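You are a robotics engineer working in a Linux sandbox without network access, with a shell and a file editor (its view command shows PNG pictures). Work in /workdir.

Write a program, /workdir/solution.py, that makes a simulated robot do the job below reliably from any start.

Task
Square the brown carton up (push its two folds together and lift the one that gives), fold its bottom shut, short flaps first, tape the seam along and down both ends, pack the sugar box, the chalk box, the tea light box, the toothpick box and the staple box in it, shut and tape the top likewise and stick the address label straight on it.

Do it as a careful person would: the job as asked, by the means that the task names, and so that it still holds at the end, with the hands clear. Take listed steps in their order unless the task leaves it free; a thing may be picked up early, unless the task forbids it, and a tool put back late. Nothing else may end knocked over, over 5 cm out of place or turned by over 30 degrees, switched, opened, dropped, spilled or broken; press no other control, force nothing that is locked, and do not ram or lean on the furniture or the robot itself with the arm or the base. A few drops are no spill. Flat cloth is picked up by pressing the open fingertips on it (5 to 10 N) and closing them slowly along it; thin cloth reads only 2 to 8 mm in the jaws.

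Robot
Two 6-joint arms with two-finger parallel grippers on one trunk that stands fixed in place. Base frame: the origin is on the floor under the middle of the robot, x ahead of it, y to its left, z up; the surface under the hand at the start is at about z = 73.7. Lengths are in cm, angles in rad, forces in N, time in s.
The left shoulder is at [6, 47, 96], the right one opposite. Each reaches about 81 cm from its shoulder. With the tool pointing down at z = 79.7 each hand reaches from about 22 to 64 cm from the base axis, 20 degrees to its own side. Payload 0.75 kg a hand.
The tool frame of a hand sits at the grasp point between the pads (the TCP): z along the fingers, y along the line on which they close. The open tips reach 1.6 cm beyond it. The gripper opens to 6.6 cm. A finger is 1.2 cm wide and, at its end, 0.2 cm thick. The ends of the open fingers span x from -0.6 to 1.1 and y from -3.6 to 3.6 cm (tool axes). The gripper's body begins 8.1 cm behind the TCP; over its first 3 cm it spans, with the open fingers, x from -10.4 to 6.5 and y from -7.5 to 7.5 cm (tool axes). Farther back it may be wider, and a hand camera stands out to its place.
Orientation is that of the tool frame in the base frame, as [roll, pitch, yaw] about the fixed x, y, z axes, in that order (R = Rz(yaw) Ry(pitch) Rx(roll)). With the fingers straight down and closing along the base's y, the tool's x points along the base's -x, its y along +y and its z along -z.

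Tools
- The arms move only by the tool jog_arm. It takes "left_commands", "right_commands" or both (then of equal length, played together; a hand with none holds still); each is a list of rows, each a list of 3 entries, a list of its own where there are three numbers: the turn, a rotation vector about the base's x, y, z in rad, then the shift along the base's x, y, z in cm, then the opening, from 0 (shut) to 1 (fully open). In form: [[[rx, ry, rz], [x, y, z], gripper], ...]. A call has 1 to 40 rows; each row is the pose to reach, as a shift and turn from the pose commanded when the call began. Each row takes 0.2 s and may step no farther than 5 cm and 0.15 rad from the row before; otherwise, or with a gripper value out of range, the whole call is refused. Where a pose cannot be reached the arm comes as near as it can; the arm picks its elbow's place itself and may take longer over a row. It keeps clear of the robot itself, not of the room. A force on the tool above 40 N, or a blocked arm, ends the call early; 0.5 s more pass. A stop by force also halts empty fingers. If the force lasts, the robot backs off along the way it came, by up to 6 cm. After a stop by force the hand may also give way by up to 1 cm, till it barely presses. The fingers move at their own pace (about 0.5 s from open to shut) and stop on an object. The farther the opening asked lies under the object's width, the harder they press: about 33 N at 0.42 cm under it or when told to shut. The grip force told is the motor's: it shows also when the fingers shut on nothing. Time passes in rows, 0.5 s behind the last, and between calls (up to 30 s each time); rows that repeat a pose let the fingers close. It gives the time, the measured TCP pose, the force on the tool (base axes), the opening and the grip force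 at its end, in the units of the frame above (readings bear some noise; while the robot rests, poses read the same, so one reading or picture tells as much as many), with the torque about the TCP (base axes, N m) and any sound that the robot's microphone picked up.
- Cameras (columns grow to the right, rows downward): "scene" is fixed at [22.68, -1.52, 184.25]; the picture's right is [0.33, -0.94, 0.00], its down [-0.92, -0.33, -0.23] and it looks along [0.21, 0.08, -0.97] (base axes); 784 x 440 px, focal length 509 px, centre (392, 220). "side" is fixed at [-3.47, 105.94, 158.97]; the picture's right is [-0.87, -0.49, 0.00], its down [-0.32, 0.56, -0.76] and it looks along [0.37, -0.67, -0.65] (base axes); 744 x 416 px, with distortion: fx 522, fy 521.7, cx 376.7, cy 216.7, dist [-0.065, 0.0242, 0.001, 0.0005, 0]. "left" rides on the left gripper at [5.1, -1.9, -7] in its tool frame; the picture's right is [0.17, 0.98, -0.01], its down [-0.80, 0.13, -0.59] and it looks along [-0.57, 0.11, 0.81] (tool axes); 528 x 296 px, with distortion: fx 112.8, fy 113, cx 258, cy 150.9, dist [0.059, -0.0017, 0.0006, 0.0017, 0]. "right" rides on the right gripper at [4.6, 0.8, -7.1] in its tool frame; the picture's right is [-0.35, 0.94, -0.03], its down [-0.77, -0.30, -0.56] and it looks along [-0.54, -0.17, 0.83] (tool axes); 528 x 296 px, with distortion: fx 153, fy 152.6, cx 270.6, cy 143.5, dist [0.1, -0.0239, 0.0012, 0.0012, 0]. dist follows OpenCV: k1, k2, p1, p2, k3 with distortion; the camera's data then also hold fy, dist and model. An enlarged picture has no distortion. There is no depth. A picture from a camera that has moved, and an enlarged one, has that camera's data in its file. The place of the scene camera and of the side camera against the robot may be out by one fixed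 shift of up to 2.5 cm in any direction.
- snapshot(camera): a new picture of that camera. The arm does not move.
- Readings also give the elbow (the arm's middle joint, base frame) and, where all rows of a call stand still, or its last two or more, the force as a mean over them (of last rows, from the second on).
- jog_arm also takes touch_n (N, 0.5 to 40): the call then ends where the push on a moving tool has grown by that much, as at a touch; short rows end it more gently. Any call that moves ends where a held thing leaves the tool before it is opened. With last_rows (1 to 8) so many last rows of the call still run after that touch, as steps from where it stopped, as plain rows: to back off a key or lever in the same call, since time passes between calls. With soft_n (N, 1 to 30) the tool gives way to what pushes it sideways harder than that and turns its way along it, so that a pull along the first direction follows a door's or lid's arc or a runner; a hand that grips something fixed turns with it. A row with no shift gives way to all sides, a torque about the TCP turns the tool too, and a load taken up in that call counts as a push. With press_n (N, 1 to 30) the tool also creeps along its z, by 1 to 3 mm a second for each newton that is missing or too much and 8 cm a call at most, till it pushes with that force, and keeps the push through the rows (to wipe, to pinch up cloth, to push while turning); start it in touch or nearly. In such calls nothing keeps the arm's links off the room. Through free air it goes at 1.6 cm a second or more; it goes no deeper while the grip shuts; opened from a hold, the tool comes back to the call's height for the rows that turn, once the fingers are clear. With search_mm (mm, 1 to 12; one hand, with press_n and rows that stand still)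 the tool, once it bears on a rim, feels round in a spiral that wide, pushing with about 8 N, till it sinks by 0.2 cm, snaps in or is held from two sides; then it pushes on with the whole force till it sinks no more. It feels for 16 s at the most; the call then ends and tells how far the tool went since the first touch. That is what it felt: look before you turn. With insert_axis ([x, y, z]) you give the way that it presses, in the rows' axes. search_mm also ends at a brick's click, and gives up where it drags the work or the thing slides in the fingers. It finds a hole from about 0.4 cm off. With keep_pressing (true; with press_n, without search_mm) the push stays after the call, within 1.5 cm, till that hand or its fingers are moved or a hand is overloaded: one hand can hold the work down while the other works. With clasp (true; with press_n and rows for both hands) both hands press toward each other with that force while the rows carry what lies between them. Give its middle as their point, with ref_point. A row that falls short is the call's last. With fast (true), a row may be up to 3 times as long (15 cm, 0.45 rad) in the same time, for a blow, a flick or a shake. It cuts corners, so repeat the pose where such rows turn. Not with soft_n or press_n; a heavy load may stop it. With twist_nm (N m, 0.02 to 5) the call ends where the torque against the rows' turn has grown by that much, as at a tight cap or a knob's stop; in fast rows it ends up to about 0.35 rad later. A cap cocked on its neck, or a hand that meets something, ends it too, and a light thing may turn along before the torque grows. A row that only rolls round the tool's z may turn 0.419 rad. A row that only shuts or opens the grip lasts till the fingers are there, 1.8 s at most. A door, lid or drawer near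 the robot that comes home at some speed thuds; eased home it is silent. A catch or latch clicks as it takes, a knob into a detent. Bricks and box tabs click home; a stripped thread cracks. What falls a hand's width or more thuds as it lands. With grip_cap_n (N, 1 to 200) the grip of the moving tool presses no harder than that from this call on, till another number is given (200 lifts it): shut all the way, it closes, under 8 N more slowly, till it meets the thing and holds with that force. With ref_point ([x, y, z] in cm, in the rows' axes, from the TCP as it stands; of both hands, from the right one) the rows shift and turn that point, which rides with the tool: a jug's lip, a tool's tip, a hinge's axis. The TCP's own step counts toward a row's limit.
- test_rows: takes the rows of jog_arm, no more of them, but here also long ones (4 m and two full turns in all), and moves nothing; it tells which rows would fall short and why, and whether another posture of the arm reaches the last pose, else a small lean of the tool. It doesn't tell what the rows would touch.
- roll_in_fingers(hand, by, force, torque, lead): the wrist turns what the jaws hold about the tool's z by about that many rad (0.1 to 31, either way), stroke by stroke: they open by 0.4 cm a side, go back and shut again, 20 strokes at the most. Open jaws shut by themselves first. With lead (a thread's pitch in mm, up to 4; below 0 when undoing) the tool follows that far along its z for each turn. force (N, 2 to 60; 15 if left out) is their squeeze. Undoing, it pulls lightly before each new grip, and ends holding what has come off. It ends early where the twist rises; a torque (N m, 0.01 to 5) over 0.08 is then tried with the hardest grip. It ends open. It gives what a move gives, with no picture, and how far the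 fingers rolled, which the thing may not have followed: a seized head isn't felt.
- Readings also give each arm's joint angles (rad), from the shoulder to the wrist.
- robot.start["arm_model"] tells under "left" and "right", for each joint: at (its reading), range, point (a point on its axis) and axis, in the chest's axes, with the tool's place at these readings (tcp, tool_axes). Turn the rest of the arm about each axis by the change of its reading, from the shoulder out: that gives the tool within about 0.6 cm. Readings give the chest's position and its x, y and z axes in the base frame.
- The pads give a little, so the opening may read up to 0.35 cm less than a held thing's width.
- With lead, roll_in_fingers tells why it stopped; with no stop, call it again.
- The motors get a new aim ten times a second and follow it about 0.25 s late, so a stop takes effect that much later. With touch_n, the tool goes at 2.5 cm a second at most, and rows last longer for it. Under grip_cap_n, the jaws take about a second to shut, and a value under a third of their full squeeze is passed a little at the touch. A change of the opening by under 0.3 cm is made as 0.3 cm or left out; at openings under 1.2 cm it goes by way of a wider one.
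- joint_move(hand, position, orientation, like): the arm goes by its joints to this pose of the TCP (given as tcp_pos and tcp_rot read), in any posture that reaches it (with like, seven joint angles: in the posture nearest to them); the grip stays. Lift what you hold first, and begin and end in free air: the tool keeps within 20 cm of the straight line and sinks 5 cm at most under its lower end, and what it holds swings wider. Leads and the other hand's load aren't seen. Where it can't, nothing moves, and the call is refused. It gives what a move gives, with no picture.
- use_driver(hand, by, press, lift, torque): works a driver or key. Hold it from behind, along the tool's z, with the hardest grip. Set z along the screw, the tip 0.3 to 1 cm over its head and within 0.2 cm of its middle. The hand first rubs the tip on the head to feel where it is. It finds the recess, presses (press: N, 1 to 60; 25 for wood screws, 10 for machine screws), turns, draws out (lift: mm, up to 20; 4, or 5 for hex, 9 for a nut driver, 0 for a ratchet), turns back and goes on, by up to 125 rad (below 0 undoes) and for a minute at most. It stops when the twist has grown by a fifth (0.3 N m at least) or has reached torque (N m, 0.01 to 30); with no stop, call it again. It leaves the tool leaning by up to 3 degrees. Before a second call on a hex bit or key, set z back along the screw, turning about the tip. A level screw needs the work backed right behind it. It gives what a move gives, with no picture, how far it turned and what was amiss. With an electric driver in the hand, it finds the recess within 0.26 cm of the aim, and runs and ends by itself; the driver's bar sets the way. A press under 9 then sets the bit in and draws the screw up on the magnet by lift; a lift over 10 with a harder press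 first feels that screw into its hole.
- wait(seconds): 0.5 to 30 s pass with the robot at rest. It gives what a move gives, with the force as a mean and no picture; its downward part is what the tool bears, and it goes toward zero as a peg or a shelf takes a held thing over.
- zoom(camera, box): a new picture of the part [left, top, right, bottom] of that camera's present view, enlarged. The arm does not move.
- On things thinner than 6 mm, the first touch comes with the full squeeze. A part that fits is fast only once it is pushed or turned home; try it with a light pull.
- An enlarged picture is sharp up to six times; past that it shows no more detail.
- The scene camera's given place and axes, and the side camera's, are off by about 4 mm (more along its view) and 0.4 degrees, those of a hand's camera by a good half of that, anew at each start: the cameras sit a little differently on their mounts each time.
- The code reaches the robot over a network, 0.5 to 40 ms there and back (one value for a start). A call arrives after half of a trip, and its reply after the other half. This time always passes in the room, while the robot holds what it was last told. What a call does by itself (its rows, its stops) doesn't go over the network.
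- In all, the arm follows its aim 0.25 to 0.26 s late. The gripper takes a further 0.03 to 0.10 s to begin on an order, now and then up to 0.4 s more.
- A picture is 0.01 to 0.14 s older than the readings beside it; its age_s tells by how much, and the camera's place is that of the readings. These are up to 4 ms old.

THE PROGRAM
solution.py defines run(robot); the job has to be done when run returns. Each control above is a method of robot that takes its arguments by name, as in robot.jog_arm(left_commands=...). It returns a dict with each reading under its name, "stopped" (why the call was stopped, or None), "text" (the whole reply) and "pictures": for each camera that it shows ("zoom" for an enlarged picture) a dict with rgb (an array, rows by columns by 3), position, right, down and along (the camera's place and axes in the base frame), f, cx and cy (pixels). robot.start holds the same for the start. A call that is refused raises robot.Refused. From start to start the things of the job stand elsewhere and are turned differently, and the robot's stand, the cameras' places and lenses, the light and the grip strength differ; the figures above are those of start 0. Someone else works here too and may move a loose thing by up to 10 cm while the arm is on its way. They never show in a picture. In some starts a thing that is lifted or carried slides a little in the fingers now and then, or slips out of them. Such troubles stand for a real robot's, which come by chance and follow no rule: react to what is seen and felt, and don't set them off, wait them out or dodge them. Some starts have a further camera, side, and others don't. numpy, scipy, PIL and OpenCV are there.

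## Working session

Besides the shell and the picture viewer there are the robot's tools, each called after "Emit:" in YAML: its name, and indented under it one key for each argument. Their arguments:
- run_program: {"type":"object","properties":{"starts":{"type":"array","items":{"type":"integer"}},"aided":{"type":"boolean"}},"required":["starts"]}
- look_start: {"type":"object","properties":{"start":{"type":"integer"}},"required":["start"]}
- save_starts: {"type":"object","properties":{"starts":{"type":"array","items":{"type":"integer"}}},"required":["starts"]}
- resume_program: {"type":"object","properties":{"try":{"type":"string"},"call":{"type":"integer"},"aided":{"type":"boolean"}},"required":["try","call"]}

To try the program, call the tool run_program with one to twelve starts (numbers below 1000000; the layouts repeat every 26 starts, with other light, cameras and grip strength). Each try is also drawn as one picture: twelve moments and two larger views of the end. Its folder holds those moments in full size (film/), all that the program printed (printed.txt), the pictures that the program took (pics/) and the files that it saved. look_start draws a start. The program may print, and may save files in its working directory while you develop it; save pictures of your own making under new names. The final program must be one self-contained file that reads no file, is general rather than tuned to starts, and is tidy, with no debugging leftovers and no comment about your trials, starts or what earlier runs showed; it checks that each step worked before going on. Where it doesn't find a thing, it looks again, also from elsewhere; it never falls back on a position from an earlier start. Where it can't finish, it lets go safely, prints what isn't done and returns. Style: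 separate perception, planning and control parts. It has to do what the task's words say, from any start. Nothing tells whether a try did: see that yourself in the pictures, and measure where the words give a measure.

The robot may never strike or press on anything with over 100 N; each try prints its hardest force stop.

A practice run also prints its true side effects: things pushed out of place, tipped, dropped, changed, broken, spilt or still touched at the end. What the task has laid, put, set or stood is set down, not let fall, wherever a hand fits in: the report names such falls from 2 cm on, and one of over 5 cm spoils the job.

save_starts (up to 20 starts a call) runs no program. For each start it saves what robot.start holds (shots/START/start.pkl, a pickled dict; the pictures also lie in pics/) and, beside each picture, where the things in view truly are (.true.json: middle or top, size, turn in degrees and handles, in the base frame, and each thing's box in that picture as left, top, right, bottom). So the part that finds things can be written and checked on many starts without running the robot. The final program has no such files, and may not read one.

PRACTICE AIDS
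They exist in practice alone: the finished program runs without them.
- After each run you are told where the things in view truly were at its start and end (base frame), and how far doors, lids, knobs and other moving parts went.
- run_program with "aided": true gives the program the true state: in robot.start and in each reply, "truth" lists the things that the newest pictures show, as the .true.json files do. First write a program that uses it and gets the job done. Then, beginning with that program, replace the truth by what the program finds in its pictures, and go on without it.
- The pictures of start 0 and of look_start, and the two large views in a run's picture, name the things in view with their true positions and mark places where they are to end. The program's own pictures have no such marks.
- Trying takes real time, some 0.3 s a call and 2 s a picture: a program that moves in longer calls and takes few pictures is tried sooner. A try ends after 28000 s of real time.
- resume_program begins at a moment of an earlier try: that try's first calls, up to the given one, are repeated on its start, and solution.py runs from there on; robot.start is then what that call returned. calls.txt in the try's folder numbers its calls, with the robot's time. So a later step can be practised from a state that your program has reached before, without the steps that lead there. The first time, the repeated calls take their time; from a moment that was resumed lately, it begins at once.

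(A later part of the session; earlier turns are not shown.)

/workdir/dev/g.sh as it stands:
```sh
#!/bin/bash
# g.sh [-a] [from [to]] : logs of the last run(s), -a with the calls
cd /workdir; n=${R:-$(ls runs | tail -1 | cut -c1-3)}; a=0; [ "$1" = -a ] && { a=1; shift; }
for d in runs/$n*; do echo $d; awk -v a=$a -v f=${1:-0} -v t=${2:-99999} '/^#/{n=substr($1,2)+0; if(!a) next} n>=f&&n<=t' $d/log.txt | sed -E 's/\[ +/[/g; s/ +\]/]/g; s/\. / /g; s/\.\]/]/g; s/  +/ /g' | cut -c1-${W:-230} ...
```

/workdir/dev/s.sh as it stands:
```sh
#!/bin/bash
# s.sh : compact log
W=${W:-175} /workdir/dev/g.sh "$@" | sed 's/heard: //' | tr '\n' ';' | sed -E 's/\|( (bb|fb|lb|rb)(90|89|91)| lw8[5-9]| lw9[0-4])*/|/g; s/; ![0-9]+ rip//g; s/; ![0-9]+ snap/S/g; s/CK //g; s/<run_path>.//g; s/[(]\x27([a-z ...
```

Emit:
run_program:
  starts: [21,3,8,0,2]
  aided: true

```text
start 21: the program ran to its end; ended at 1625 s after 724 calls; force stops 0; side effects: none; picture: runs/117_start21/film.png
truly, at the start (base frame, cm): sugar box middle [49.1, 11.1, 75.7], turned 82.0 degrees; brown carton inside top [45.0, -10.9, 81.7], turned -111.0 degrees; chalk box middle [58.6, 3.4, 75.0], turned -129.0 degrees; tea light box middle [44.2, 25.7, 75.6], turned 10.0 degrees; toothpick box middle [32.6, -6.5, 75.6], turned 31.0 degrees; staple box middle [53.4, 20.5, 75.2], turned -2.0 degrees; address label middle [36.5, -62.9, 81.4], turned -123.0 degrees; brown carton back bottom flap middle [35.4, -23.3, 75.0], turned to 0.0 degrees (shut 90.0, open 0.0); brown carton back wall middle [43.7, -26.5, 75.0], turned to 178.0 degrees (shut 90.0, open 0.0); brown carton left bottom flap middle [42.3, -6.6, 74.7], turned to 0.0 degrees (shut 90.0, open 0.0); brown carton front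 bottom flap middle [40.8, -9.3, 74.0], turned to 0.0 degrees (shut 90.0, open 0.0); brown carton left wall middle [50.2, -9.7, 74.7], turned to 2.0 degrees (shut 90.0, open 0.0); brown carton back top flap middle [51.9, -29.7, 75.0], turned to 0.0 degrees (shut 90.0, open 0.0); red tape gun middle [38.6, -46.0, 76.8], turned 31.0 degrees; brown carton front top flap middle [57.4, -15.7, 74.0], turned to 0.0 degrees (shut 90.0, open 0.0); brown carton left top flap middle [58.1, -12.8, 74.7], turned to 0.0 degrees (shut 90.0, open 0.0)
truly, at the end (base frame, cm): brown carton middle [46.1, 9.4, 79.1], turned -38.0 degrees; sugar box middle [40.8, 3.1, 76.0], turned 53.0 degrees; brown carton inside top [41.5, 3.3, 74.6], turned -38.0 degrees; chalk box middle [41.0, 3.5, 78.9], turned -126.0 degrees; tea light box middle [46.0, -0.6, 76.3], turned -126.0 degrees; toothpick box middle [34.4, 7.5, 76.3], turned 52.0 degrees; staple box middle [42.5, 4.9, 81.3], turned -126.0 degrees; address label middle [40.0, 0.5, 84.4], turned 52.0 degrees; label feeder middle [38.7, -64.3, 77.6], turned -123.0 degrees
truly, parts that move: brown carton back bottom flap turns from 90 (shut) to 0 (open) degrees: 0 at the start, -0.6 to 90.3 on the way, 90 at the end; brown carton back wall turns from 90 (shut) to 0 (open) degrees: 178 at the start, 45 to 178 on the way, 90 at the end; brown carton left bottom flap turns from 90 (shut) to 0 (open) degrees: 0 at the start, -14.2 to 125.8 on the way, 89.7 at the end; brown carton front bottom flap turns from 90 (shut) to 0 (open) degrees: 0 at the start, 0 to 90.3 on the way, 90 at the end; brown carton left wall turns from 90 (shut) to 0 (open) degrees: 2 at the start, 2 to 135 on the way, 90 at the end; brown carton back top flap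 turns from 90 (shut) to 0 (open) degrees: 0 at the start, -96.9 to 90.3 on the way, 90.3 at the end; brown carton front top flap turns from 90 (shut) to 0 (open) degrees: 0 at the start, -4.8 to 90.3 on the way, 90.2 at the end; brown carton left top flap turns from 90 (shut) to 0 (open) degrees: 0 at the start, -13.1 to 127.7 on the way, 90 at the end

start 3: the program ran to its end; ended at 1475 s after 636 calls; force stops 0; side effects: tape gun on the floor; picture: runs/117_start3/film.png
truly, at the start (base frame, cm): brown carton middle [39.0, 9.3, 74.0], turned -56.0 degrees; sugar box middle [34.4, 45.6, 75.7], turned -15.0 degrees; brown carton inside top [35.3, 6.8, 81.7], turned -56.0 degrees; chalk box middle [34.4, 27.1, 75.0], turned -79.0 degrees; tea light box middle [50.9, 36.8, 75.6], turned -113.0 degrees; toothpick box middle [47.9, 48.5, 75.6], turned -28.0 degrees; staple box middle [62.4, 36.9, 75.2], turned -117.0 degrees; address label middle [58.9, -36.9, 81.4], turned -78.0 degrees; brown carton front bottom flap middle [31.6, 4.4, 74.0], turned to 0.0 degrees (shut 90.0, open 0.0); brown carton back bottom flap middle [40.0, -8.1, 75.0], turned to 0.0 degrees (shut 90.0, open 0.0); brown carton left bottom flap middle [30.3, 7.1, 74.7], turned to 0.0 degrees (shut 90.0, open 0.0); brown carton back wall middle [47.4, -3.1, 75.0], turned to 178.0 degrees (shut 90.0, open 0.0); brown carton left wall middle [37.3, 11.8, 74.7], turned to 2.0 degrees (shut 90.0, open 0.0); brown carton front top flap middle [46.4, 14.3, 74.0], turned to 0.0 degrees (shut 90.0, open 0.0); brown carton back top flap middle [54.7, 1.9, 75.0], turned to 0.0 degrees (shut 90.0, open 0.0); brown carton left top flap middle [44.3, 16.6, 74.7], turned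 to 0.0 degrees (shut 90.0, open 0.0)
truly, at the end (base frame, cm): brown carton middle [45.8, 9.9, 79.1], turned -39.0 degrees; sugar box middle [40.2, 3.4, 76.0], turned -128.0 degrees; brown carton inside top [41.0, 4.0, 74.6], turned -39.0 degrees; chalk box middle [40.0, 3.7, 78.9], turned -128.0 degrees; tea light box middle [45.9, -1.0, 76.3], turned 51.0 degrees; toothpick box middle [34.5, 8.0, 76.3], turned -127.0 degrees; staple box middle [41.9, 5.3, 81.3], turned 53.0 degrees; address label middle [38.9, 1.5, 84.4], turned 54.0 degrees; label feeder middle [61.4, -36.3, 77.6], turned -78.0 degrees
truly, parts that move: brown carton front bottom flap turns from 90 (shut) to 0 (open) degrees: 0 at the start, 0 to 90.3 on the way, 90 at the end; brown carton back bottom flap turns from 90 (shut) to 0 (open) degrees: 0 at the start, -0.2 to 90.3 on the way, 90 at the end; brown carton left bottom flap turns from 90 (shut) to 0 (open) degrees: 0 at the start, -14.9 to 126.8 on the way, 89.7 at the end; brown carton back wall turns from 90 (shut) to 0 (open) degrees: 178 at the start, 45 to 178 on the way, 87.8 at the end; brown carton left wall turns from 90 (shut) to 0 (open) degrees: 2 at the start, 2 to 135 on the way, 92.2 at the end; brown carton front top flap turns from 90 (shut) to 0 (open) degrees: 0 at the start, -5 to 90.3 on the way, 90.2 at the end; brown carton back top flap turns from 90 (shut) to 0 (open) degrees: 0 at the start, -97.2 to 90.3 on the way, 90.3 at the end; brown carton left top flap turns from 90 (shut) to 0 (open) degrees: 0 at the start, -12.9 to 126 on the way, 90 at the end

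start 8: the program ran to its end; ended at 1777 s after 827 calls; force stops 0; side effects: none; picture: runs/117_start8/film.png
truly, at the start (base frame, cm): brown carton middle [35.6, 12.9, 73.4], turned -95.0 degrees; sugar box middle [36.2, 35.0, 75.0], turned 71.0 degrees; brown carton inside top [31.1, 13.2, 81.0], turned -95.0 degrees; chalk box middle [64.1, 14.6, 74.3], turned -6.0 degrees; tea light box middle [54.4, 24.1, 74.9], turned -22.0 degrees; toothpick box middle [67.4, 27.3, 74.9], turned 80.0 degrees; staple box middle [48.9, 48.4, 74.5], turned 83.0 degrees; address label middle [35.0, -40.8, 80.7], turned -79.0 degrees; brown carton back bottom flap middle [25.5, -1.4, 74.3], turned to 0.0 degrees (shut 90.0, open 0.0); brown carton back wall middle [34.4, -2.1, 74.3], turned to 178.0 degrees (shut 90.0, open 0.0); brown carton front bottom flap middle [26.7, 13.6, 73.4], turned to 0.0 degrees (shut 90.0, open 0.0); brown carton back top flap middle [43.3, -2.8, 74.3], turned to 0.0 degrees (shut 90.0, open 0.0); brown carton left bottom flap middle [27.3, 16.5, 74.0], turned to 0.0 degrees (shut 90.0, open 0.0); brown carton left wall middle [35.8, 15.9, 74.0], turned to 2.0 degrees (shut 90.0, open 0.0); brown carton front top flap middle [44.4, 12.2, 73.4], turned to 0.0 degrees (shut 90.0, open 0.0); brown carton left top flap middle [44.3, 15.2, 74.0], turned to 0.0 degrees (shut 90.0, open 0.0)
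truly, at the end (base frame, cm): brown carton middle [45.6, 10.2, 78.4], turned -39.0 degrees; sugar box middle [40.1, 3.7, 75.3], turned 52.0 degrees; brown carton inside top [40.8, 4.2, 74.0], turned -39.0 degrees; chalk box middle [40.5, 3.5, 78.2], turned -128.0 degrees; tea light box middle [44.6, -0.7, 75.6], turned -129.0 degrees; toothpick box middle [33.6, 8.1, 75.6], turned 52.0 degrees; staple box middle [42.4, 5.9, 80.6], turned -129.0 degrees; address label middle [38.8, 1.7, 83.7], turned 51.0 degrees
truly, parts that move: brown carton back bottom flap turns from 90 (shut) to 0 (open) degrees: 0 at the start, -0.5 to 90.3 on the way, 90 at the end; brown carton back wall turns from 90 (shut) to 0 (open) degrees: 178 at the start, 45 to 178 on the way, 90.2 at the end; brown carton front bottom flap turns from 90 (shut) to 0 (open) degrees: 0 at the start, 0 to 90.3 on the way, 90 at the end; brown carton back top flap turns from 90 (shut) to 0 (open) degrees: 0 at the start, -98.7 to 90.3 on the way, 90.3 at the end; brown carton left bottom flap turns from 90 (shut) to 0 (open) degrees: 0 at the start, -13.4 to 126.8 on the way, 89.7 at the end; brown carton left wall turns from 90 (shut) to 0 (open) degrees: 2 at the start, 2 to 135 on the way, 89.8 at the end; brown carton front top flap turns from 90 (shut) to 0 (open) degrees: 0 at the start, -5.3 to 90.3 on the way, 90.2 at the end; brown carton left top flap turns from 90 (shut) to 0 (open) degrees: 0 at the start, -11.9 to 128.9 on the way, 90 at the end

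start 0: the program ran to its end; ended at 1051 s after 519 calls; force stops 0; side effects: staple refill is still touched; picture: runs/117_start0/film.png
truly, at the start (base frame, cm): sugar box middle [33.9, 26.1, 75.5], turned 23.0 degrees; brown carton inside top [34.2, 10.9, 81.6], turned -75.0 degrees; chalk box middle [33.9, 38.5, 74.8], turned -164.0 degrees; tea light box middle [56.4, 30.6, 75.4], turned -141.0 degrees; toothpick box middle [51.7, 38.8, 75.4], turned 162.0 degrees; staple box middle [33.5, 50.5, 75.0], turned -70.0 degrees; address label middle [51.0, -40.3, 81.2], turned -72.0 degrees; brown carton front bottom flap middle [29.9, 9.8, 73.9], turned to 0.0 degrees (shut 90.0, open 0.0); brown carton back bottom flap middle [33.8, -4.7, 74.8], turned to 0.0 degrees (shut 90.0, open 0.0); brown carton left bottom flap middle [29.5, 12.8, 74.5], turned to 0.0 degrees (shut 90.0, open 0.0); brown carton back wall middle [42.3, -2.4, 74.8], turned to 178.0 degrees (shut 90.0, open 0.0); brown carton left wall middle [37.7, 15.0, 74.5], turned to 2.0 degrees (shut 90.0, open 0.0); brown carton front top flap middle [47.1, 14.3, 73.9], turned to 0.0 degrees (shut 90.0, open 0.0); brown carton left top flap middle [45.9, 17.2, 74.5], turned to 0.0 degrees (shut 90.0, open 0.0); brown carton back top flap middle [50.9, -0.1, 74.8], turned to 0.0 degrees (shut 90.0, open 0.0); red tape gun middle [52.9, -22.1, 76.6], turned 6.0 degrees
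truly, at the end (base frame, cm): brown carton middle [41.4, 6.2, 79.0], turned -44.0 degrees; sugar box middle [35.4, 0.6, 75.9], turned -133.0 degrees; brown carton inside top [36.1, 0.7, 74.5], turned -44.0 degrees; chalk box middle [35.7, 1.0, 78.8], turned 46.0 degrees; tea light box middle [40.8, -4.6, 76.1], turned 49.0 degrees; toothpick box middle [30.0, 5.0, 76.1], turned 47.0 degrees; staple box middle [48.0, 55.4, 75.7], turned 28.0 degrees; address label middle [51.0, -40.3, 81.2], turned -72.0 degrees; leaflet middle [80.1, 23.2, 87.0], turned -84.0 degrees
truly, parts that move: brown carton front bottom flap turns from 90 (shut) to 0 (open) degrees: 0 at the start, 0 to 90.3 on the way, 90.1 at the end; brown carton back bottom flap turns from 90 (shut) to 0 (open) degrees: 0 at the start, -0.3 to 90.3 on the way, 90.1 at the end; brown carton left bottom flap turns from 90 (shut) to 0 (open) degrees: 0 at the start, -15.4 to 125.3 on the way, 89.8 at the end; brown carton back wall turns from 90 (shut) to 0 (open) degrees: 178 at the start, 45 to 178 on the way, 87.7 at the end; brown carton left wall turns from 90 (shut) to 0 (open) degrees: 2 at the start, 2 to 135 on the way, 92.3 at the end; brown carton front top flap turns from 90 (shut) to 0 (open) degrees: 0 at the start, -4.6 to 0.9 on the way, -1.4 at the end; brown carton left top flap turns from 90 (shut) to 0 (open) degrees: 0 at the start, -14.2 to 0.5 on the way, -0.9 at the end; brown carton back top flap turns from 90 (shut) to 0 (open) degrees: 0 at the start, -98 to 1.6 on the way, -57.7 at the end

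start 2: the program ran to its end; ended at 1765 s after 793 calls; force stops 0; side effects: none; picture: runs/117_start2/film.png
truly, at the start (base frame, cm): sugar box middle [57.4, 22.7, 76.3], turned -29.0 degrees; brown carton inside top [40.0, 6.9, 82.3], turned -78.0 degrees; chalk box middle [67.9, 23.0, 75.6], turned 72.0 degrees; tea light box middle [55.3, 46.7, 76.2], turned 65.0 degrees; toothpick box middle [37.2, 26.1, 76.2], turned -104.0 degrees; staple box middle [46.7, 38.3, 75.8], turned -4.0 degrees; address label middle [43.2, -46.7, 82.0], turned -93.0 degrees; brown carton back bottom flap middle [38.8, -8.7, 75.6], turned to 0.0 degrees (shut 90.0, open 0.0); brown carton front bottom flap middle [35.7, 6.0, 74.7], turned to 0.0 degrees (shut 90.0, open 0.0); brown carton left wall middle [43.7, 10.8, 75.3], turned to 2.0 degrees (shut 90.0, open 0.0); brown carton left bottom flap middle [35.4, 9.0, 75.3], turned to 0.0 degrees (shut 90.0, open 0.0); brown carton left top flap middle [52.0, 12.6, 75.3], turned to 0.0 degrees (shut 90.0, open 0.0); brown carton back wall middle [47.5, -6.8, 75.6], turned to 178.0 degrees (shut 90.0, open 0.0); brown carton front top flap middle [53.0, 9.7, 74.7], turned to 0.0 degrees (shut 90.0, open 0.0); red tape gun middle [40.2, -26.6, 77.4], turned 31.0 degrees; brown carton back top flap middle [56.2, -4.9, 75.6], turned to 0.0 degrees (shut 90.0, open 0.0)
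truly, at the end (base frame, cm): brown carton middle [44.2, 11.0, 79.7], turned -38.0 degrees; sugar box middle [38.6, 4.7, 76.6], turned -127.0 degrees; brown carton inside top [39.4, 5.0, 75.3], turned -38.0 degrees; chalk box middle [38.9, 5.0, 79.5], turned 53.0 degrees; tea light box middle [44.5, 0.7, 76.9], turned -126.0 degrees; toothpick box middle [32.8, 9.0, 76.9], turned -128.0 degrees; staple box middle [40.1, 6.7, 81.9], turned -126.0 degrees; address label middle [37.4, 2.6, 85.0], turned 53.0 degrees
truly, parts that move: brown carton back bottom flap turns from 90 (shut) to 0 (open) degrees: 0 at the start, 0 to 90.3 on the way, 90 at the end; brown carton front bottom flap turns from 90 (shut) to 0 (open) degrees: 0 at the start, 0 to 90.3 on the way, 90 at the end; brown carton left wall turns from 90 (shut) to 0 (open) degrees: 2 at the start, 2 to 135 on the way, 92.1 at the end; brown carton left bottom flap turns from 90 (shut) to 0 (open) degrees: 0 at the start, -14.4 to 127.8 on the way, 89.7 at the end; brown carton left top flap turns from 90 (shut) to 0 (open) degrees: 0 at the start, -13.5 to 128.9 on the way, 90 at the end; brown carton back wall turns from 90 (shut) to 0 (open) degrees: 178 at the start, 45 to 178 on the way, 87.9 at the end; brown carton front top flap turns from 90 (shut) to 0 (open) degrees: 0 at the start, -5 to 90.3 on the way, 90.2 at the end; brown carton back top flap turns from 90 (shut) to 0 (open) degrees: 0 at the start, -97.6 to 90.3 on the way, 90.3 at the end
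```

```bash
cd /workdir; dev/s.sh
```

```text
runs/117_start0;calibrate 70;SLID#76 sugar box [-0.5 0.6 0.2];w 36.1;w 35.0; fit#117 [-0.2 -3.1] -1 [2] | ;square_up 117;[1 -1 -1 73] ;[1 73 -1 74] ; fit#176 [-0.3 -1.9] 0 [4 5 0 -6 0] err -0.4 0.1 0 | ;[55 85 44 85] ;shut_bottom 176;r-_RS; held#210 [3.9 0 -0.1] rel110 G[5 0.6 -0.7] rel110 tw0 ca0;--rRRR;--rRRR;r-RRS;tape_bottom 265;SLID#319 toothpick box [-1 0.4 -0.5];SLID#345 tea light box [-1.5 0.3 -0.4]; !382 stopped in row 3 (left hand): the held thing left the tool; the commanded pose is now the ;again;SLID#403 sugar box [-1.1 0.3 -0.5];SLID#426 chalk box [-1.1 0.8 -0]; !447 stopped in row 6 (left hand): the held thing left the tool; the commanded pose is now the ;again;again: the staple box is not between the fingers.;again: the staple box is not between the fingers.;again: the staple box is not between the fingers.;FAIL [steps fill pack persist <lambda> fetch_box pack_box] Halt: the staple box is not b
runs/117_start2;calibrate 65;SLID#71 toothpick box [0.7 -0.5 0.3];w 35.9;w 31.2;w 33.5;again: the fold did not give.;w 36.2;w 35.1; fit#164 [-0.1 -2.7] -0 [3] | ;square_up 164; fit#176 [0.1 -0.1] -0 [0 0 4 1 9] err -0.4 1.0 0 | ; fit#187 [0 -1.1] 0 [-2 0 5 1 8] err -0.4 1.3 0 | ;[0 -3 1 78] ; fit#198 [-0.4 0.8] 2 [-2 0 -11 1 8] err -0.3 1.3 -0 | ;[0 59 1 78] ; fit#223 [-0.5 -2.7] 1 [2 10 0 -6 0] err -0.3 0.7 0 | ;[60 85 44 85] ;shut_bottom 223;rr_R;r-RRR;r-RRR;r-RRS; fit#296 [-0.1 -0.4] 0 [2 0 0 0 0] err -0.3 0.7 -0 |;tape_bottom 304;SLID#353 toothpick box [-1.2 0.6 -0.2]; fit#371 [0.1 2.8] 0 [-2 -2 14 0 0] err -0.2 0.5 0 | ;SLID#378 tea light box [-1 0.3 0.3];SLID#402 sugar box [-1 0.5 0.2];MOVED#418 chalk box [67.9 23 75.6] [60.2 25.7 75.6];SLID#435 chalk box [-0.8 0.2 0];SLID#453 staple box [-1 0.4 -0.1];fill 459;[-2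 -2 -56 75] ;[-3 65 -56 75] ;[51 85 51 85] ;shut_top 520;r-_R;r-RRR;r-RRR;r-RR; !587 right hand  (row 2: the arm would meet the robot's body; short by 1.7 cm and 0.087 rad) [-0.76, 0.86, 1.15, -1.12, 0;again: an arm fell short of its pose.S; !594 right hand  (row 4: the arm can't take that pose from this posture; short by 0.6 cm and 0.035 rad) [1.43, -0.22, 1.7;r-_R;-rRRR;r-RRR;r-RRS;tape_top 706;stick_label 755;return_gun 779;label [-3.4 0.7 5.2] 1.0 [84.9, 85.0]
runs/117_start21;calibrate 64;SLID#86 toothpick box [-0.6 0.3 0.1];MOVED#94 chalk box [58.6 3.4 75] [52.5 8.5 75];w 35.9;w 34.8; fit#170 [-0.1 -3.2] 3 [1] | ;square_up 170; fit#183 [-0.2 0.8] 0 [-3 0 13 1 0] err -0.2 -1.0 -0 | ;[0 1 0 62] ;[0 71 0 65] ;[58 85 54 85] ;shut_bottom 231;r-_R;-rRRR, rip;-----RRR;-rRRS;tape_bottom 320;SLID#368 toothpick box [0.6 -0.2 0.1];SLID#392 tea light box [0.5 -0.4 0.1]; !416 stopped in row 7 (left hand): the held thing left the tool; the commanded pose is now the thud;again;SLID#451 chalk box [0.5 -0.2 0.1];SLID#469 staple box [0.4 -0.4 -0];fill 475;[-1 1 -58 71] ;[-1 70 -58 72] ;[52 85 49 83] ;shut_top 525; !550 right hand  (row 11: the arm can't take that pose from this posture; short by 1.4 cm and 0.07 rad) [1.45, -0.18, 1.;-r_R;--rRRR;-----RRR;r-R_S;tape_top 638; fit#686 [-1.4 -1.8] -0 [1 0 0 0 0] err -0.3 -0.2 -0 | L[40 0.5 84.4] 52 t0;stick_label 687;return_gun 711;label [-3.4 -0.8 5.1] 0.0 [84.3, 84.4]
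runs/117_start3;calibrate 65;w 36.1;w 35.1; fit#116 [0.1 -2.8] -0 [2] | ;square_up 116; fit#139 [0 -1.7] 0 [-3 2 7 -2 -3] err 0.2 -0.2 -0 | ;[2 -1 -2 67] ;[2 66 -2 65] ; fit#175 [-0.5 -1.8] -2 [1 9 0 -6 0] err 0.3 -0.7 -1 | ;[59 85 44 85] ;shut_bottom 175; fit#197 [0.2 0.1] -0 [2 0 0 0 0] err 0.3 -0.8 -1 |;r-RR;r-RRR;------RRR;r-RRS;tape_bottom 263; fit#265 [-0 0.1] -0 [2 0 0 0 0] err 0.3 -0.8 -0 |; fit#290 [-0.1 0.1] 3 [-3 2 7 -1 8] err 0.1 -0.9 0 | ; fit#303 [-1.1 0.1] 0 [-3 -1 -1 1 0] err 0.4 -0.9 0 | ; fit#308 [-0 -0] -0 [-2 -1 -1 1 0] err 0.4 -0.9 0 | ; fit#333 [-0 0.4] -0 [-2 -1 -1 1 0] err 0.3 -1.0 -1 | ; fit#357 [-0 -0.4] 0 [-3 -1 -1 2 0] err 0.4 -0.9 0 | ; fit#373 [-0 0] 0 [-3 -1 -1 2 0] err 0.4 -0.9 0 | ; fit#392 [0.1 -0] -0 [-3 -1 -1 1 0] err 0.3 -0.9 0 | ;fill 406; fit#407 [-0.1 0] 0 [-3 -2 -1 2 0] err 0.4 -0.9 0 | ; fit#420 [-0.2 -0.4] -0 [-2 -3 7 4 5] err 0.6 -1.0 -1 | ;[-3 -1 -54 75] ; fit#431 [-0.1 0.6] 0 [-2 -3 3 5 5] err 0.6 -1.0 -0 | ;[-3 73 -53 75] ; fit#456 [-0.5 -0.1] -0 [-4 3 6 -2 0] err 0.2 -1.0 -1 | ;[53 91 48 85] ;shut_top 456; fit#457 [-0 -0] -0 [-4 3 7 -2 0] err 0.2 -1.0 -1 | ; !469 stopped in row 11 (right hand): the held thing left the tool; the commanded pose is now th;again; fit#477 [-0 0] -0 [-4 3 7 -2 0] err 0.2 -1.0 -1 | ; fit#497 [0.1 0] 0 [-3 0 0 0 0] err 0.2 -1.0 -1 | bt90 ft90 lb90 lt90 lw92;r-R_;-rRRR; fit#522 [-0.3 0.2] 2 [-1 0 0 0 0] err 0.2 -0.8 0 | bt90 ft90 lb90 lt90 lw92;r-RRR;-rRRS; fit#551 [-0.1 -0] 1 [-3 0 0 0 0] err 0.1 -1.0 -1 | bt90 ft90 lt90 rt90; fit#560 [0 0] -0 [-3 0 0 0 0] err 0.1 -1.0 -1 | ; fit#570 [-0.3 -0.1] 2 [-3 0 0 0 0] err 0.1 -0.9 0 | ;tape_top 570; fit#620 [-1.4 -0.1] -3 [-3 0 0 0 0] err 0.1 -0.9 -1 | L[38.9 1.5 84.4] 54 t0;stick_label 621; !635 stopped in row 14 (right hand): the held thing left the tool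; the commanded pose is now th thud;FAIL [steps return_gun lift_gun go move play call] Halt: stopped in row 14 (right hand):
runs/117_start8;calibrate 67;w 36.1;w 35.0; fit#110 [0.7 -2.7] 2 [3] | ;square_up 110; fit#133 [0.1 -1.3] 0 [-2 -1 7 1 -6] err -0.5 0.6 -1 | ;[-1 -1 1 64] ;[-1 60 2 65] ;[53 85 52 85] ;shut_bottom 169;r-RR;-rRRR;r-RRR; held#234 [4.3 0 -0.1] rel105 G[4.8 0.2 -0.7] rel105 tw2 ca-0;r-R_S;tape_bottom 255;MOVED#307 toothpick box [67.4 27.3 74.9] [60.1 28.8 74.9]; fit#381 [-0.1 -1.7] 0 [0 -2 -2 0 0] err -0.5 0.2 -0 | ;SLID#388 sugar box [-0.2 0 0.8];fill 458;[-2 -1 -57 73] ;[-2 66 -58 73] ;[51 91 50 85] ;shut_top 508;r-R_;-r-RRR;-rRRR; held#576 [3.8 0 0.5] rel109 G[4.1 0.2 -0.1] rel110 tw1 ca-0S, rip;--rRR; !583 right hand  (row 3: the arm would meet the robot's body; short by 1.1 cm and 0.07 rad) [-0.79, 1.01, 0.96, -1.2, 0.6;again: an arm fell short of its pose.S; !590 right hand  (row 13: joint 6 at its end (1 is at the shoulder); short by 0.3 cm and 0.052 rad) [1.4, -0.2, 1.74, 0.;r-___R;-rRRR;r-RRR, snap, rip;r-_RS; !705 right hand  (row 4: the arm can't take that pose from this posture; short by 1.2 cm and 0.07 rad) [1.38, -0.21, 1.74;tape_top 725; fit#776 [-1.2 -1.1] -0 [0 0 0 0 0] err -0.5 0.1 -1 | L[38.8 1.7 83.7] 51 t0;stick_label 777;return_gun 811;label [-3.7 0.2 5.2] 0.0 [83.6, 83.7];
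```

```bash
cd /workdir && cat src/00_head.py src/05_arm.py src/15_things.py src/40_arms.py
```

```text
from contextlib import suppress
from functools import lru_cache
from itertools import cycle, product

import cv2
import numpy as np
from scipy import ndimage, optimize
from scipy.spatial.transform import Rotation

X, Y, Z = np.eye(3)
HANDS = ("left", "right")
SIDE = {"left": 1, "right": -1}


class Halt(Exception):
    """A step has failed."""


def both(each):
    return {hand: each(hand) for hand in HANDS}


def unit(v):
    v = np.asarray(v, float)
    return v / np.linalg.norm(v, axis=-1, keepdims=True)


def rot(axis, degrees):
    return Rotation.from_rotvec(unit(axis) * np.radians(degrees)).as_matrix()


def rotvec(R):
    return Rotation.from_matrix(R[:3, :3]).as_rotvec()


def pose(p=(0, 0, 0), R=np.eye(3)):
    T = np.eye(4)
    T[:3, :3], T[:3, 3] = R, p
    return T


def nudged(x, y, z, *degrees):
    return pose([x, y, z], Rotation.from_rotvec(np.radians(degrees)).as_matrix())


def inv(T):
    return pose(-T[:3, :3].T @ T[:3, 3], T[:3, :3].T)


def apply(T, points):
    return np.asarray(points, float) @ T[:3, :3].T + T[:3, 3]


def blend(A, B, s):
    turn = Rotation.from_rotvec(s * rotvec(B[:3, :3] @ A[:3, :3].T)).as_matrix()
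    return pose(A[:3, 3] + s * (B[:3, 3] - A[:3, 3]), turn @ A[:3, :3])


def travel_time(A, B, speed, turn):
    return max(np.linalg.norm(B[:3, 3] - A[:3, 3]) / speed, np.degrees(np.linalg.norm(rotvec(B[:3, :3] @ A[:3, :3].T))) / turn)


def apart(A, B):
    return np.linalg.norm(A[:3, 3] - B[:3, 3])


def tool_axes(fingers, bracket):
    """Tool orientation from the way the fingers point and the side on which the camera bracket stands out."""
    z = unit(fingers)
    x = -unit(np.asarray(bracket, float) - z * np.dot(z, bracket))
    return np.column_stack([x, np.cross(z, x), z])


SHOULDER = {"left": np.array([6.0, 47.0, 96.0]), "right": np.array([6.0, -47.0, 96.0])}
MIRROR = {"left": np.array([-1, 1, 1, -1, 1, -1]), "right": np.ones(6)}
UPPER_ARM, FOREARM, HAND_LENGTH = np.array([5.955, 0.0, 30.0]), 30.0, 19.97
JOINT_LOW = np.array([-3.054, -1.815, 0.035, -3.054, -1.832, -3.054])
JOINT_HIGH = np.array([3.054, 1.221, 3.106, 3.054, 2.199, 3.054])
FLANGE = np.array([[0.0, 0, 1], [0, 1, 0], [-1, 0, 0]])


def rx(a):
    return np.array([[1, 0, 0], [0, np.cos(a), -np.sin(a)], [0, np.sin(a), np.cos(a)]])


def ry(a):
    return np.array([[np.cos(a), 0, np.sin(a)], [0, 1, 0], [-np.sin(a), 0, np.cos(a)]])


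def rz(a):
    return np.array([[np.cos(a), -np.sin(a), 0], [np.sin(a), np.cos(a), 0], [0, 0, 1]])


def forward(hand, q):
    """Tool pose, elbow and wrist for six joint angles (signs as on the right arm)."""
    elbow = SHOULDER[hand] + rz(q[0]) @ ry(q[1]) @ UPPER_ARM
    R = rz(q[0]) @ ry(q[1] + q[2] - np.pi / 2)
    wrist = elbow + R[:, 0] * FOREARM
    R = R @ rx(q[3]) @ ry(q[4]) @ rx(q[5])
    return pose(wrist + R[:, 0] * HAND_LENGTH, R @ FLANGE), elbow, wrist


def inverse(hand, T, near=None):
    """Elbow-up joint angles for a tool pose, nearest to a posture; None where it is too far."""
    d = T[:3, 3] - T[:3, 2] * HAND_LENGTH - SHOULDER[hand]
    span, upper = np.linalg.norm(d), np.linalg.norm(UPPER_ARM)
    if not 5 < span < upper + FOREARM:
        return None
    rise = np.arctan2(d[2], np.hypot(d[0], d[1]))
    at_shoulder = np.arccos((upper ** 2 + span ** 2 - FOREARM ** 2) / (2 * upper * span))
    at_wrist = np.arccos((FOREARM ** 2 + span ** 2 - upper ** 2) / (2 * FOREARM * span))
    q0, q1 = np.arctan2(d[1], d[0]), np.arctan2(UPPER_ARM[2], UPPER_ARM[0]) - rise - at_shoulder
    pitch = at_wrist - rise
    W = (rz(q0) @ ry(pitch)).T @ T[:3, :3] @ FLANGE.T
    q3, q4, q5 = np.arctan2(W[1, 0], -W[2, 0]), np.arccos(np.clip(W[0, 0], -1, 1)), np.arctan2(W[0, 1], W[0, 2])
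    q = np.array([q0, q1, pitch - q1 + np.pi / 2, q3, q4, q5])
    if near is None:
        return q
    both = np.array([q, q * [1, 1, 1, 1, -1, 1] + [0, 0, 0, np.pi, 0, np.pi]])
    both = near + (both - near + np.pi) % (2 * np.pi) - np.pi
    return both[np.argmin(np.abs(both - near).sum(axis=1))]


def joint_margins(hand, poses, q):
    """The least room, in rad, that each joint keeps from its limits and from a straight elbow or wrist along a path."""
    least = np.full(6, np.inf)
    for T in poses:
        options = postures(hand, T)
        if not options:
            return -np.full(6, np.inf)
        q = q + (options[int(q[4] < 0)] - q + np.pi) % (2 * np.pi) - np.pi
        bends = [np.inf, np.inf, q[2] - 0.35, np.inf, min(abs(q[4]) - 0.1, 3 * abs(q[4]) - 0.45), np.inf]
        least = np.min([least, q - JOINT_LOW, JOINT_HIGH - q, bends], axis=0)
    return least


def postures(hand, T):
    """The joint angles that give a tool pose, with the wrist bent either way."""
    q = inverse(hand, T)
    return [] if q is None else [q, (q * [1, 1, 1, 1, -1, 1] + [0, 0, 0, np.pi, 0, np.pi] + np.pi) % (2 * np.pi) - np.pi]


def best_margin(hand, poses):
    return max((joint_margins(hand, poses, q).min() for q in postures(hand, poses[0])), default=-np.inf)


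TIP = np.array([0.25, 0.0, 1.6])
FULL_OPENING = 6.6
JOINT_STIFFNESS = np.array([72.0, 360.0, 400.0, 100.0, 150.0, 60.0])  # N m / rad
JOINT_SAG = np.array([0.0, 2.75, 1.9, 10.0, 2.5, 15.0]) * 1e-3  # rad / N m of the arm's own weight
JOINT_DRAG = np.array([2.5, 1.5, 2.0, 2.5, 3.0, 2.0]) * 1e-3  # rad
JOINT_DRAG_UNDER_LOAD = np.array([0.0, 1.6, 1.6, 0.0, 0.0, 0.0]) * 1e-3  # rad / N m


def at(point, R, held=TIP):
    """Tool pose that puts a point of the tool, by default the fingertips, at a place."""
    return pose(np.asarray(point, float) - R @ held, R)


def joint_torques(hand, q, push=0 * Z, contact=TIP, burden=(0.0, TIP)):
    """The torques with which the joints bear the arm itself, and a burden and a push."""
    T, elbow, wrist = forward(hand, q)
    shoulder, forearm = SHOULDER[hand], rz(q[0]) @ ry(q[1] + q[2] - np.pi / 2)
    axes = np.array([Z, forearm[:, 1], forearm[:, 1], forearm[:, 0], (forearm @ rx(q[3]))[:, 1], T[:3, 2]])
    pivots = np.array([shoulder, shoulder, elbow, wrist, wrist, wrist])

    def torques(point, force, last=5):
        return np.sum(np.cross(point - pivots, force) * axes, axis=1) / 100 * (np.arange(6) <= last)

    own = (torques((shoulder + elbow) / 2, 7.8 * Z, 1) + torques((elbow + wrist) / 2, 6.9 * Z, 2)
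           + torques(apply(T, [-1, 0, -12]), 9.8 * Z))
    return own, torques(apply(T, contact), push) + torques(apply(T, burden[1]), burden[0] * Z)


def shoulder_torque(hand, q, burden):
    return abs(sum(joint_torques(hand, q, burden=burden))[1])


def cos(degrees):
    return np.cos(np.radians(degrees))


def sin(degrees):
    return np.sin(np.radians(degrees))


def place(x, y, z, yaw):
    return pose([x, y, z], rz(np.radians(yaw)))


def heading(direction):
    return np.degrees(np.arctan2(direction[1], direction[0]))


def wrap(degrees, period=360):
    return (degrees + period / 2) % period - period / 2


def block(x, y, z):
    """Corners of a block; a single number stands for a span from minus to plus that number."""
    x, y, z = (span if np.ndim(span) else (-span, span) for span in (x, y, z))
    return np.array([[a, b, c] for a in x for b in y for c in z], float)


def moved(T, solids):
    return [apply(T, solid) for solid in solids]


def drum(centre, radius, z):
    return np.array([[centre[0] + radius * cos(a), centre[1] + radius * sin(a), c] for a in range(0, 360, 15) for c in z])


# Boxes have their frame in their middle, x along their length.
BOXES = {"sugar box": ((10.5, 5.0, 3.6), "orange"), "tea light box": ((8.2, 4.2, 3.4), "red"),
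         "toothpick box": ((7.0, 4.8, 3.4), "yellow"), "chalk box": ((8.8, 5.2, 2.2), "green"),
         "staple box": ((6.6, 4.0, 2.6), "blue")}

# The tape gun has its frame in the handle's middle, x toward the roller and z away from the side plate.
GUN_HEIGHT, GUN_MIDDLE, ROLLER, ROLLER_RADIUS = 2.9, pose([9.35, 1.75, 0]), np.array([23.55, -3.35, 0.0]), 1.15
GUN_HANDLE, GUN_ROLL = block((-6, 6.9), 1.05, 1.6), drum((13.0, 2.5), 5.5, (-2.4, 2.4))
GUN_HUB, GUN_ROLLER = drum((13.0, 2.5), 3.75, (2.4,)), drum(ROLLER, ROLLER_RADIUS, (-2.6, 2.6))
GUN_PLATE = np.array([[x, y, -2.75] for x, y in ((6, -1.2), (6, 1.2), (13, 5.5), (24, -2.3), (24, -4.4))])
GUN_BLOCKS = [block((-6, 6), 1.1, 1.6), block((6, 8), 1.3, 2.9), block((18, 24.7), (-4.5, 1), 2.9),
              *(apply(place(13.0, 2.5, 0, yaw), block(5.4, 2.2, 2.9)) for yaw in range(0, 180, 45))]

# The label's frame is in its middle, x from its free end into the feeder.
LABEL, LABEL_HEIGHT, FEEDER = block(5.7, 3.8, 0.0), 7.55, block((-2.6, 7.7), 6.3, (-7.5, -0.1))
LABEL_END = block((-5.7, -2.6), 3.8, (-0.4, 0.1))

# The carton's frame is in its middle, y along the seam and z toward the flaps that are being worked on.
HALF_WIDTH, HALF_LENGTH, LONG_HINGE, SHORT_HINGE, FLAP, BOARD = 7.5, 10.5, 5.05, 4.65, 7.6, 0.4
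LID = LONG_HINGE + BOARD / 2
OPEN, FOLDED, SHUT = (0, -8, 0, -8), (50, 85, 50, 85), (90, 90, 90, 90)  # angles of the four flaps
FLAT_CARTON = block(12.7, 17.8, (0.0, 1.3))
FLAT_LAYERS = [block(12.7, (-3, 17.8), (0, 0.4)), block(12.3, (-17.8, -3), (0.25, 0.65)),
               block(12.3, (3, 17.8), (0.6, 1.0)), block(12.7, (-17.8, 3), (0.9, 1.3))]

# The gripper's rail, body, bracket, camera and wrist in the tool frame, and the platform that the arms stand on.
HAND_BODY = [block(1.8, 7.5, (-10, -7.6)), block(3.2, 4, (-10, -7.6)), block((-10.6, 1.5), 2.5, (-14, -10)),
             block((3.9, 6.8), 2.7, (-9, -6.7)), block(3, 3, (-23, -14))]
PLATFORM = block((-20, 17.5), 62, (60, 83.6))


def hand_solids(gap):
    finger = block(1, (0, 1), (-7.6, 1.6)) * np.tile([[3.3, 3.0, 1], [0.85, 0.25, 1]], (4, 1)) + [0.25, gap / 2, 0]
    return [finger, finger * [1, -1, 1], *HAND_BODY]


def arm_solids(hand, q, gap):
    T, elbow, wrist = forward(hand, q)
    links = [apply(pose(elbow, tool_axes(end - elbow, rz(q[0]) @ Y)), block(3.5, 3, (-3, 32))) for end in (SHOULDER[hand], wrist)]
    return moved(T, hand_solids(gap)) + links


def box_corners(name):
    return block(*np.array(BOXES[name][0]) / 2)


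def carton_panels(upper=(0, 0, 0, 0), lower=True, shear=0.0):
    """Walls and flaps of the opened carton. upper: how far the flaps at +x, +y, -x and -y are folded in, in degrees."""
    panels = []
    for side, angle in enumerate(upper):
        out, half, hinge = (HALF_LENGTH, HALF_WIDTH, SHORT_HINGE) if side % 2 else (HALF_WIDTH, HALF_LENGTH, LONG_HINGE)
        wall = block((out, out + BOARD), half + BOARD / 2, (-hinge - FLAP * lower, hinge))
        flap = apply(pose([out, 0, hinge], ry(-np.radians(angle))), block((0, BOARD), half - 0.3, (0, FLAP)))
        panels += [panel @ rz(side * np.pi / 2).T @ [[cos(shear), sin(shear), 0], [0, 1, 0], [0, 0, 1]] for panel in (wall, flap)]
    return panels


class FellShort(Halt):
    """An arm could not take a commanded pose."""


class Arms:
    """Moves the hands to absolute poses, allowing for the errors, sag, friction and softness of the joints."""

    def __init__(self, robot):
        self.robot, self.reading = robot, robot.start
        self.aim, self.sent, self.drag, self.push = {}, {}, {}, {}
        self.base, self.zero, self.mount = both(lambda _: pose()), both(lambda _: np.zeros(6)), both(lambda _: pose())
        self.trim, self.gap = both(lambda _: np.zeros(6)), both(lambda _: FULL_OPENING)
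        self.burden, self.contact = both(lambda _: (0.0, TIP)), both(lambda _: TIP)
        for hand in HANDS:
            self.restart(hand)

    def restart(self, hand):
        """Commands the pose that the hand has, so that rows count from a known pose again."""
        self.sent[hand] = T = raised(self.as_read(hand), 0.5)
        try:
            self.call("joint_move", hand=hand, position=T[:3, 3].tolist(), like=list(self.reading[hand + "_joint angles"]),
                      orientation=Rotation.from_matrix(T[:3, :3]).as_euler("xyz").tolist())
        except Halt:
            self.sent[hand] = self.as_read(hand)
        self.aim[hand] = self.pose(hand)
        self.drag[hand], self.trim[hand], self.push[hand] = np.zeros(6), np.zeros(6), np.zeros(3)

    def call(self, control, **arguments):
        try:
            self.reading = getattr(self.robot, control)(**arguments)
        except self.robot.Refused as refusal:
            raise Halt(f"the robot refused a move ({refusal})") from refusal
        if self.reading["stopped"]:
            raise Halt(self.reading["stopped"].split(";")[0])
        if "out of reach" in self.reading["text"]:
            raise FellShort("an arm fell short of its pose")

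    def as_read(self, hand):
        return pose(self.reading[hand + "_tcp_pos"], Rotation.from_euler("xyz", self.reading[hand + "_tcp_rot"]).as_matrix())

    def joints(self, hand):
        return np.delete(self.reading[hand + "_joint angles"], 2) * MIRROR[hand] + self.zero[hand]

    def pose(self, hand):
        return self.base[hand] @ forward(hand, self.joints(hand))[0]

    def solve(self, hand, T, near):
        """The joint angles for a pose, or for the nearest one if it is a little too far."""
        own = inv(self.base[hand]) @ T
        span = apply(own, -HAND_LENGTH * Z) - SHOULDER[hand]
        q = inverse(hand, pose(-np.clip(np.linalg.norm(span) - 60.2, 0, 2) * unit(span)) @ own, near)
        if q is None:
            raise Halt(f"the {hand} hand cannot reach {T[:3, 3].round()}")
        return q

    def tip(self, hand):
        return apply(self.pose(hand), TIP)

    def opening(self, hand):
        return self.reading[hand + "_opening"]

    def force(self, hand):
        return np.array(self.reading[hand + "_force"])

    def overshoot(self, hand):
        """How far the hand's point of contact is from where it is aimed."""
        return apply(self.pose(hand), self.contact[hand]) - apply(self.aim[hand], self.contact[hand])

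    def heard(self):
        return "".join(line for line in self.reading["text"].splitlines() if line.startswith("heard"))

    def camera_correction(self, hand):
        return self.pose(hand) @ self.mount[hand] @ inv(self.as_read(hand))

    def solids(self):
        return [apply(self.base[hand], solid) for hand in HANDS for solid in arm_solids(hand, self.joints(hand), self.opening(hand))]

    def commands(self, hand, path, pushes):
        """The poses to command so that the hand follows a path and pushes with the given forces."""
        poses, before = [], self.solve(hand, self.aim[hand], self.joints(hand))
        for T, push in zip(path, pushes):
            q = self.solve(hand, T, before)
            own, extra = joint_torques(hand, q, push, self.contact[hand], self.burden[hand])
            band = JOINT_DRAG + JOINT_DRAG_UNDER_LOAD * np.abs(own + extra)
            self.drag[hand] = np.clip(self.drag[hand] + 2 * (q - before), -band, band)
            sent = q - self.zero[hand] + JOINT_SAG * own + extra / JOINT_STIFFNESS + self.drag[hand] + self.trim[hand]
            sent[4] = np.copysign(max(abs(sent[4]), 0.025), sent[4])  # a wrist that is quite straight has no definite roll
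            poses.append(off_platform(forward(hand, sent)[0], round(max(self.gap[hand], self.opening(hand))), self.contact[hand]))
            before = q
        return poses

    def follow(self, **routes):
        """Moves each of the arms through a list of postures."""
        rows = max(map(len, routes.values()))
        for hand in routes:
            self.trim[hand] = np.zeros(6)
        self.play({hand: ([self.base[hand] @ forward(hand, route[min(row, len(route) - 1)])[0] for row in range(rows)],
                          [0 * Z] * rows) for hand, route in routes.items()}, {})

    def move(self, left=None, right=None, gap=None, push=None, speed=15.0, turn=32.0, hold=0, **options):
        """Moves the hands together through a pose or a list of poses each.

        gap gives new finger openings in cm, push the forces that the fingertips build up on the way, both by hand.
        """
        gap, push = gap or {}, push or {}
        goals = {hand: [T] if isinstance(T, np.ndarray) else list(T) for hand, T in zip(HANDS, (left, right)) if T is not None}
        legs = max(map(len, goals.values()), default=1)
        for hand in (*gap, *push):
            goals.setdefault(hand, [self.aim[hand]] * legs)
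        self.gap.update(gap)
        ramp = max([np.linalg.norm(push[hand] - self.push[hand]) / 3 for hand in push], default=0) / legs
        paths = {hand: [self.aim[hand]] for hand in goals}
        for leg in range(legs):
            ends = {hand: (paths[hand][-1], goals[hand][leg]) for hand in goals}
            rows = int(np.ceil(max(1, ramp, *(travel_time(A, B, speed, turn) / 0.2 - 1e-6 for A, B in ends.values()))))
            for hand, (A, B) in ends.items():
                paths[hand] += [blend(A, B, (row + 1) / rows) for row in range(rows)]
        plans = {}
        for hand, path in paths.items():
            pushes = list(np.linspace(self.push[hand], push.get(hand, self.push[hand]), len(path)))
            plans[hand] = (path[1:] + path[-1:] * hold, pushes[1:] + pushes[-1:] * hold)
        self.play(plans, options)

    def play(self, plans, options):
        """Sends each hand's path and pushes in as few calls as may be."""
        rows = [{hand: self.sent[hand] for hand in plans}]
        for poses in zip(*(self.commands(hand, *plan) for hand, plan in plans.items())):
            ends = {hand: (rows[-1][hand], T) for hand, T in zip(plans, poses)}
            parts = int(max(travel_time(A, B, 4.8, 8.3) for A, B in ends.values())) + 1
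            rows += [{hand: blend(A, B, (part + 1) / parts) for hand, (A, B) in ends.items()} for part in range(parts)]
        for hand, (path, pushes) in plans.items():
            self.aim[hand], self.sent[hand], self.push[hand] = path[-1], rows[-1][hand], pushes[-1]
        try:
            for done in range(0, len(rows) - 1, 40):
                origin, *batch = rows[done:done + 41]
                self.call("jog_arm", **options, **{
                    hand + "_commands": [[rotvec(row[hand] @ inv(origin[hand])).tolist(), (row[hand] - origin[hand])[:3, 3].tolist(),
                                          float(np.clip(self.gap[hand] / FULL_OPENING, 0, 1))] for row in batch] for hand in plans})
        except Halt:
            for hand in plans:
                self.restart(hand)
            raise

    def go(self, hand, goal=None, gap=None, push=None, **options):
        """move for one hand."""
        self.move(**{hand: self.aim[hand] if goal is None else goal}, gap=None if gap is None else {hand: gap},
                  push=None if push is None else {hand: np.asarray(push, float)}, **options)

    def shift(self, hand, by, **options):
        self.go(hand, pose(by) @ self.aim[hand], **options)

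    def bear(self, hand, force, deepest=2.5):
        """Lowers a hand till it bears on something with a force. False if it finds nothing so near."""
        while deepest > 0 and self.force(hand)[2] < force - 1:
            step = np.clip(0.05 * (force - self.force(hand)[2]), 0.15, 0.35)
            self.shift(hand, -step * Z)
            deepest -= step
        return deepest > 0

    def draw_in(self, hand):
        """Bends the elbow of an arm that is stretched too far to lift its burden."""
        route = [self.joints(hand)]
        while shoulder_torque(hand, route[-1], self.burden[hand]) > LIFTING_TORQUE:
            route.append(route[-1] + [0, 0, 0.03, 0, 0, 0])
        if route[1:]:
            self.follow(**{hand: route})

    def settle(self, *hands, within=0.2, tries=3):
        """Corrects the commands of hands in free air till they read what is aimed at."""
        for _ in range(tries):
            off = [hand for hand in hands if np.linalg.norm(self.tip(hand) - apply(self.aim[hand], TIP)) > within]
            if not off:
                return
            for hand in off:
                q = self.joints(hand)
                self.trim[hand] = self.trim[hand] + 0.8 * (self.solve(hand, self.aim[hand], q) - q)
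            self.move(**{hand: self.aim[hand] for hand in off})
```

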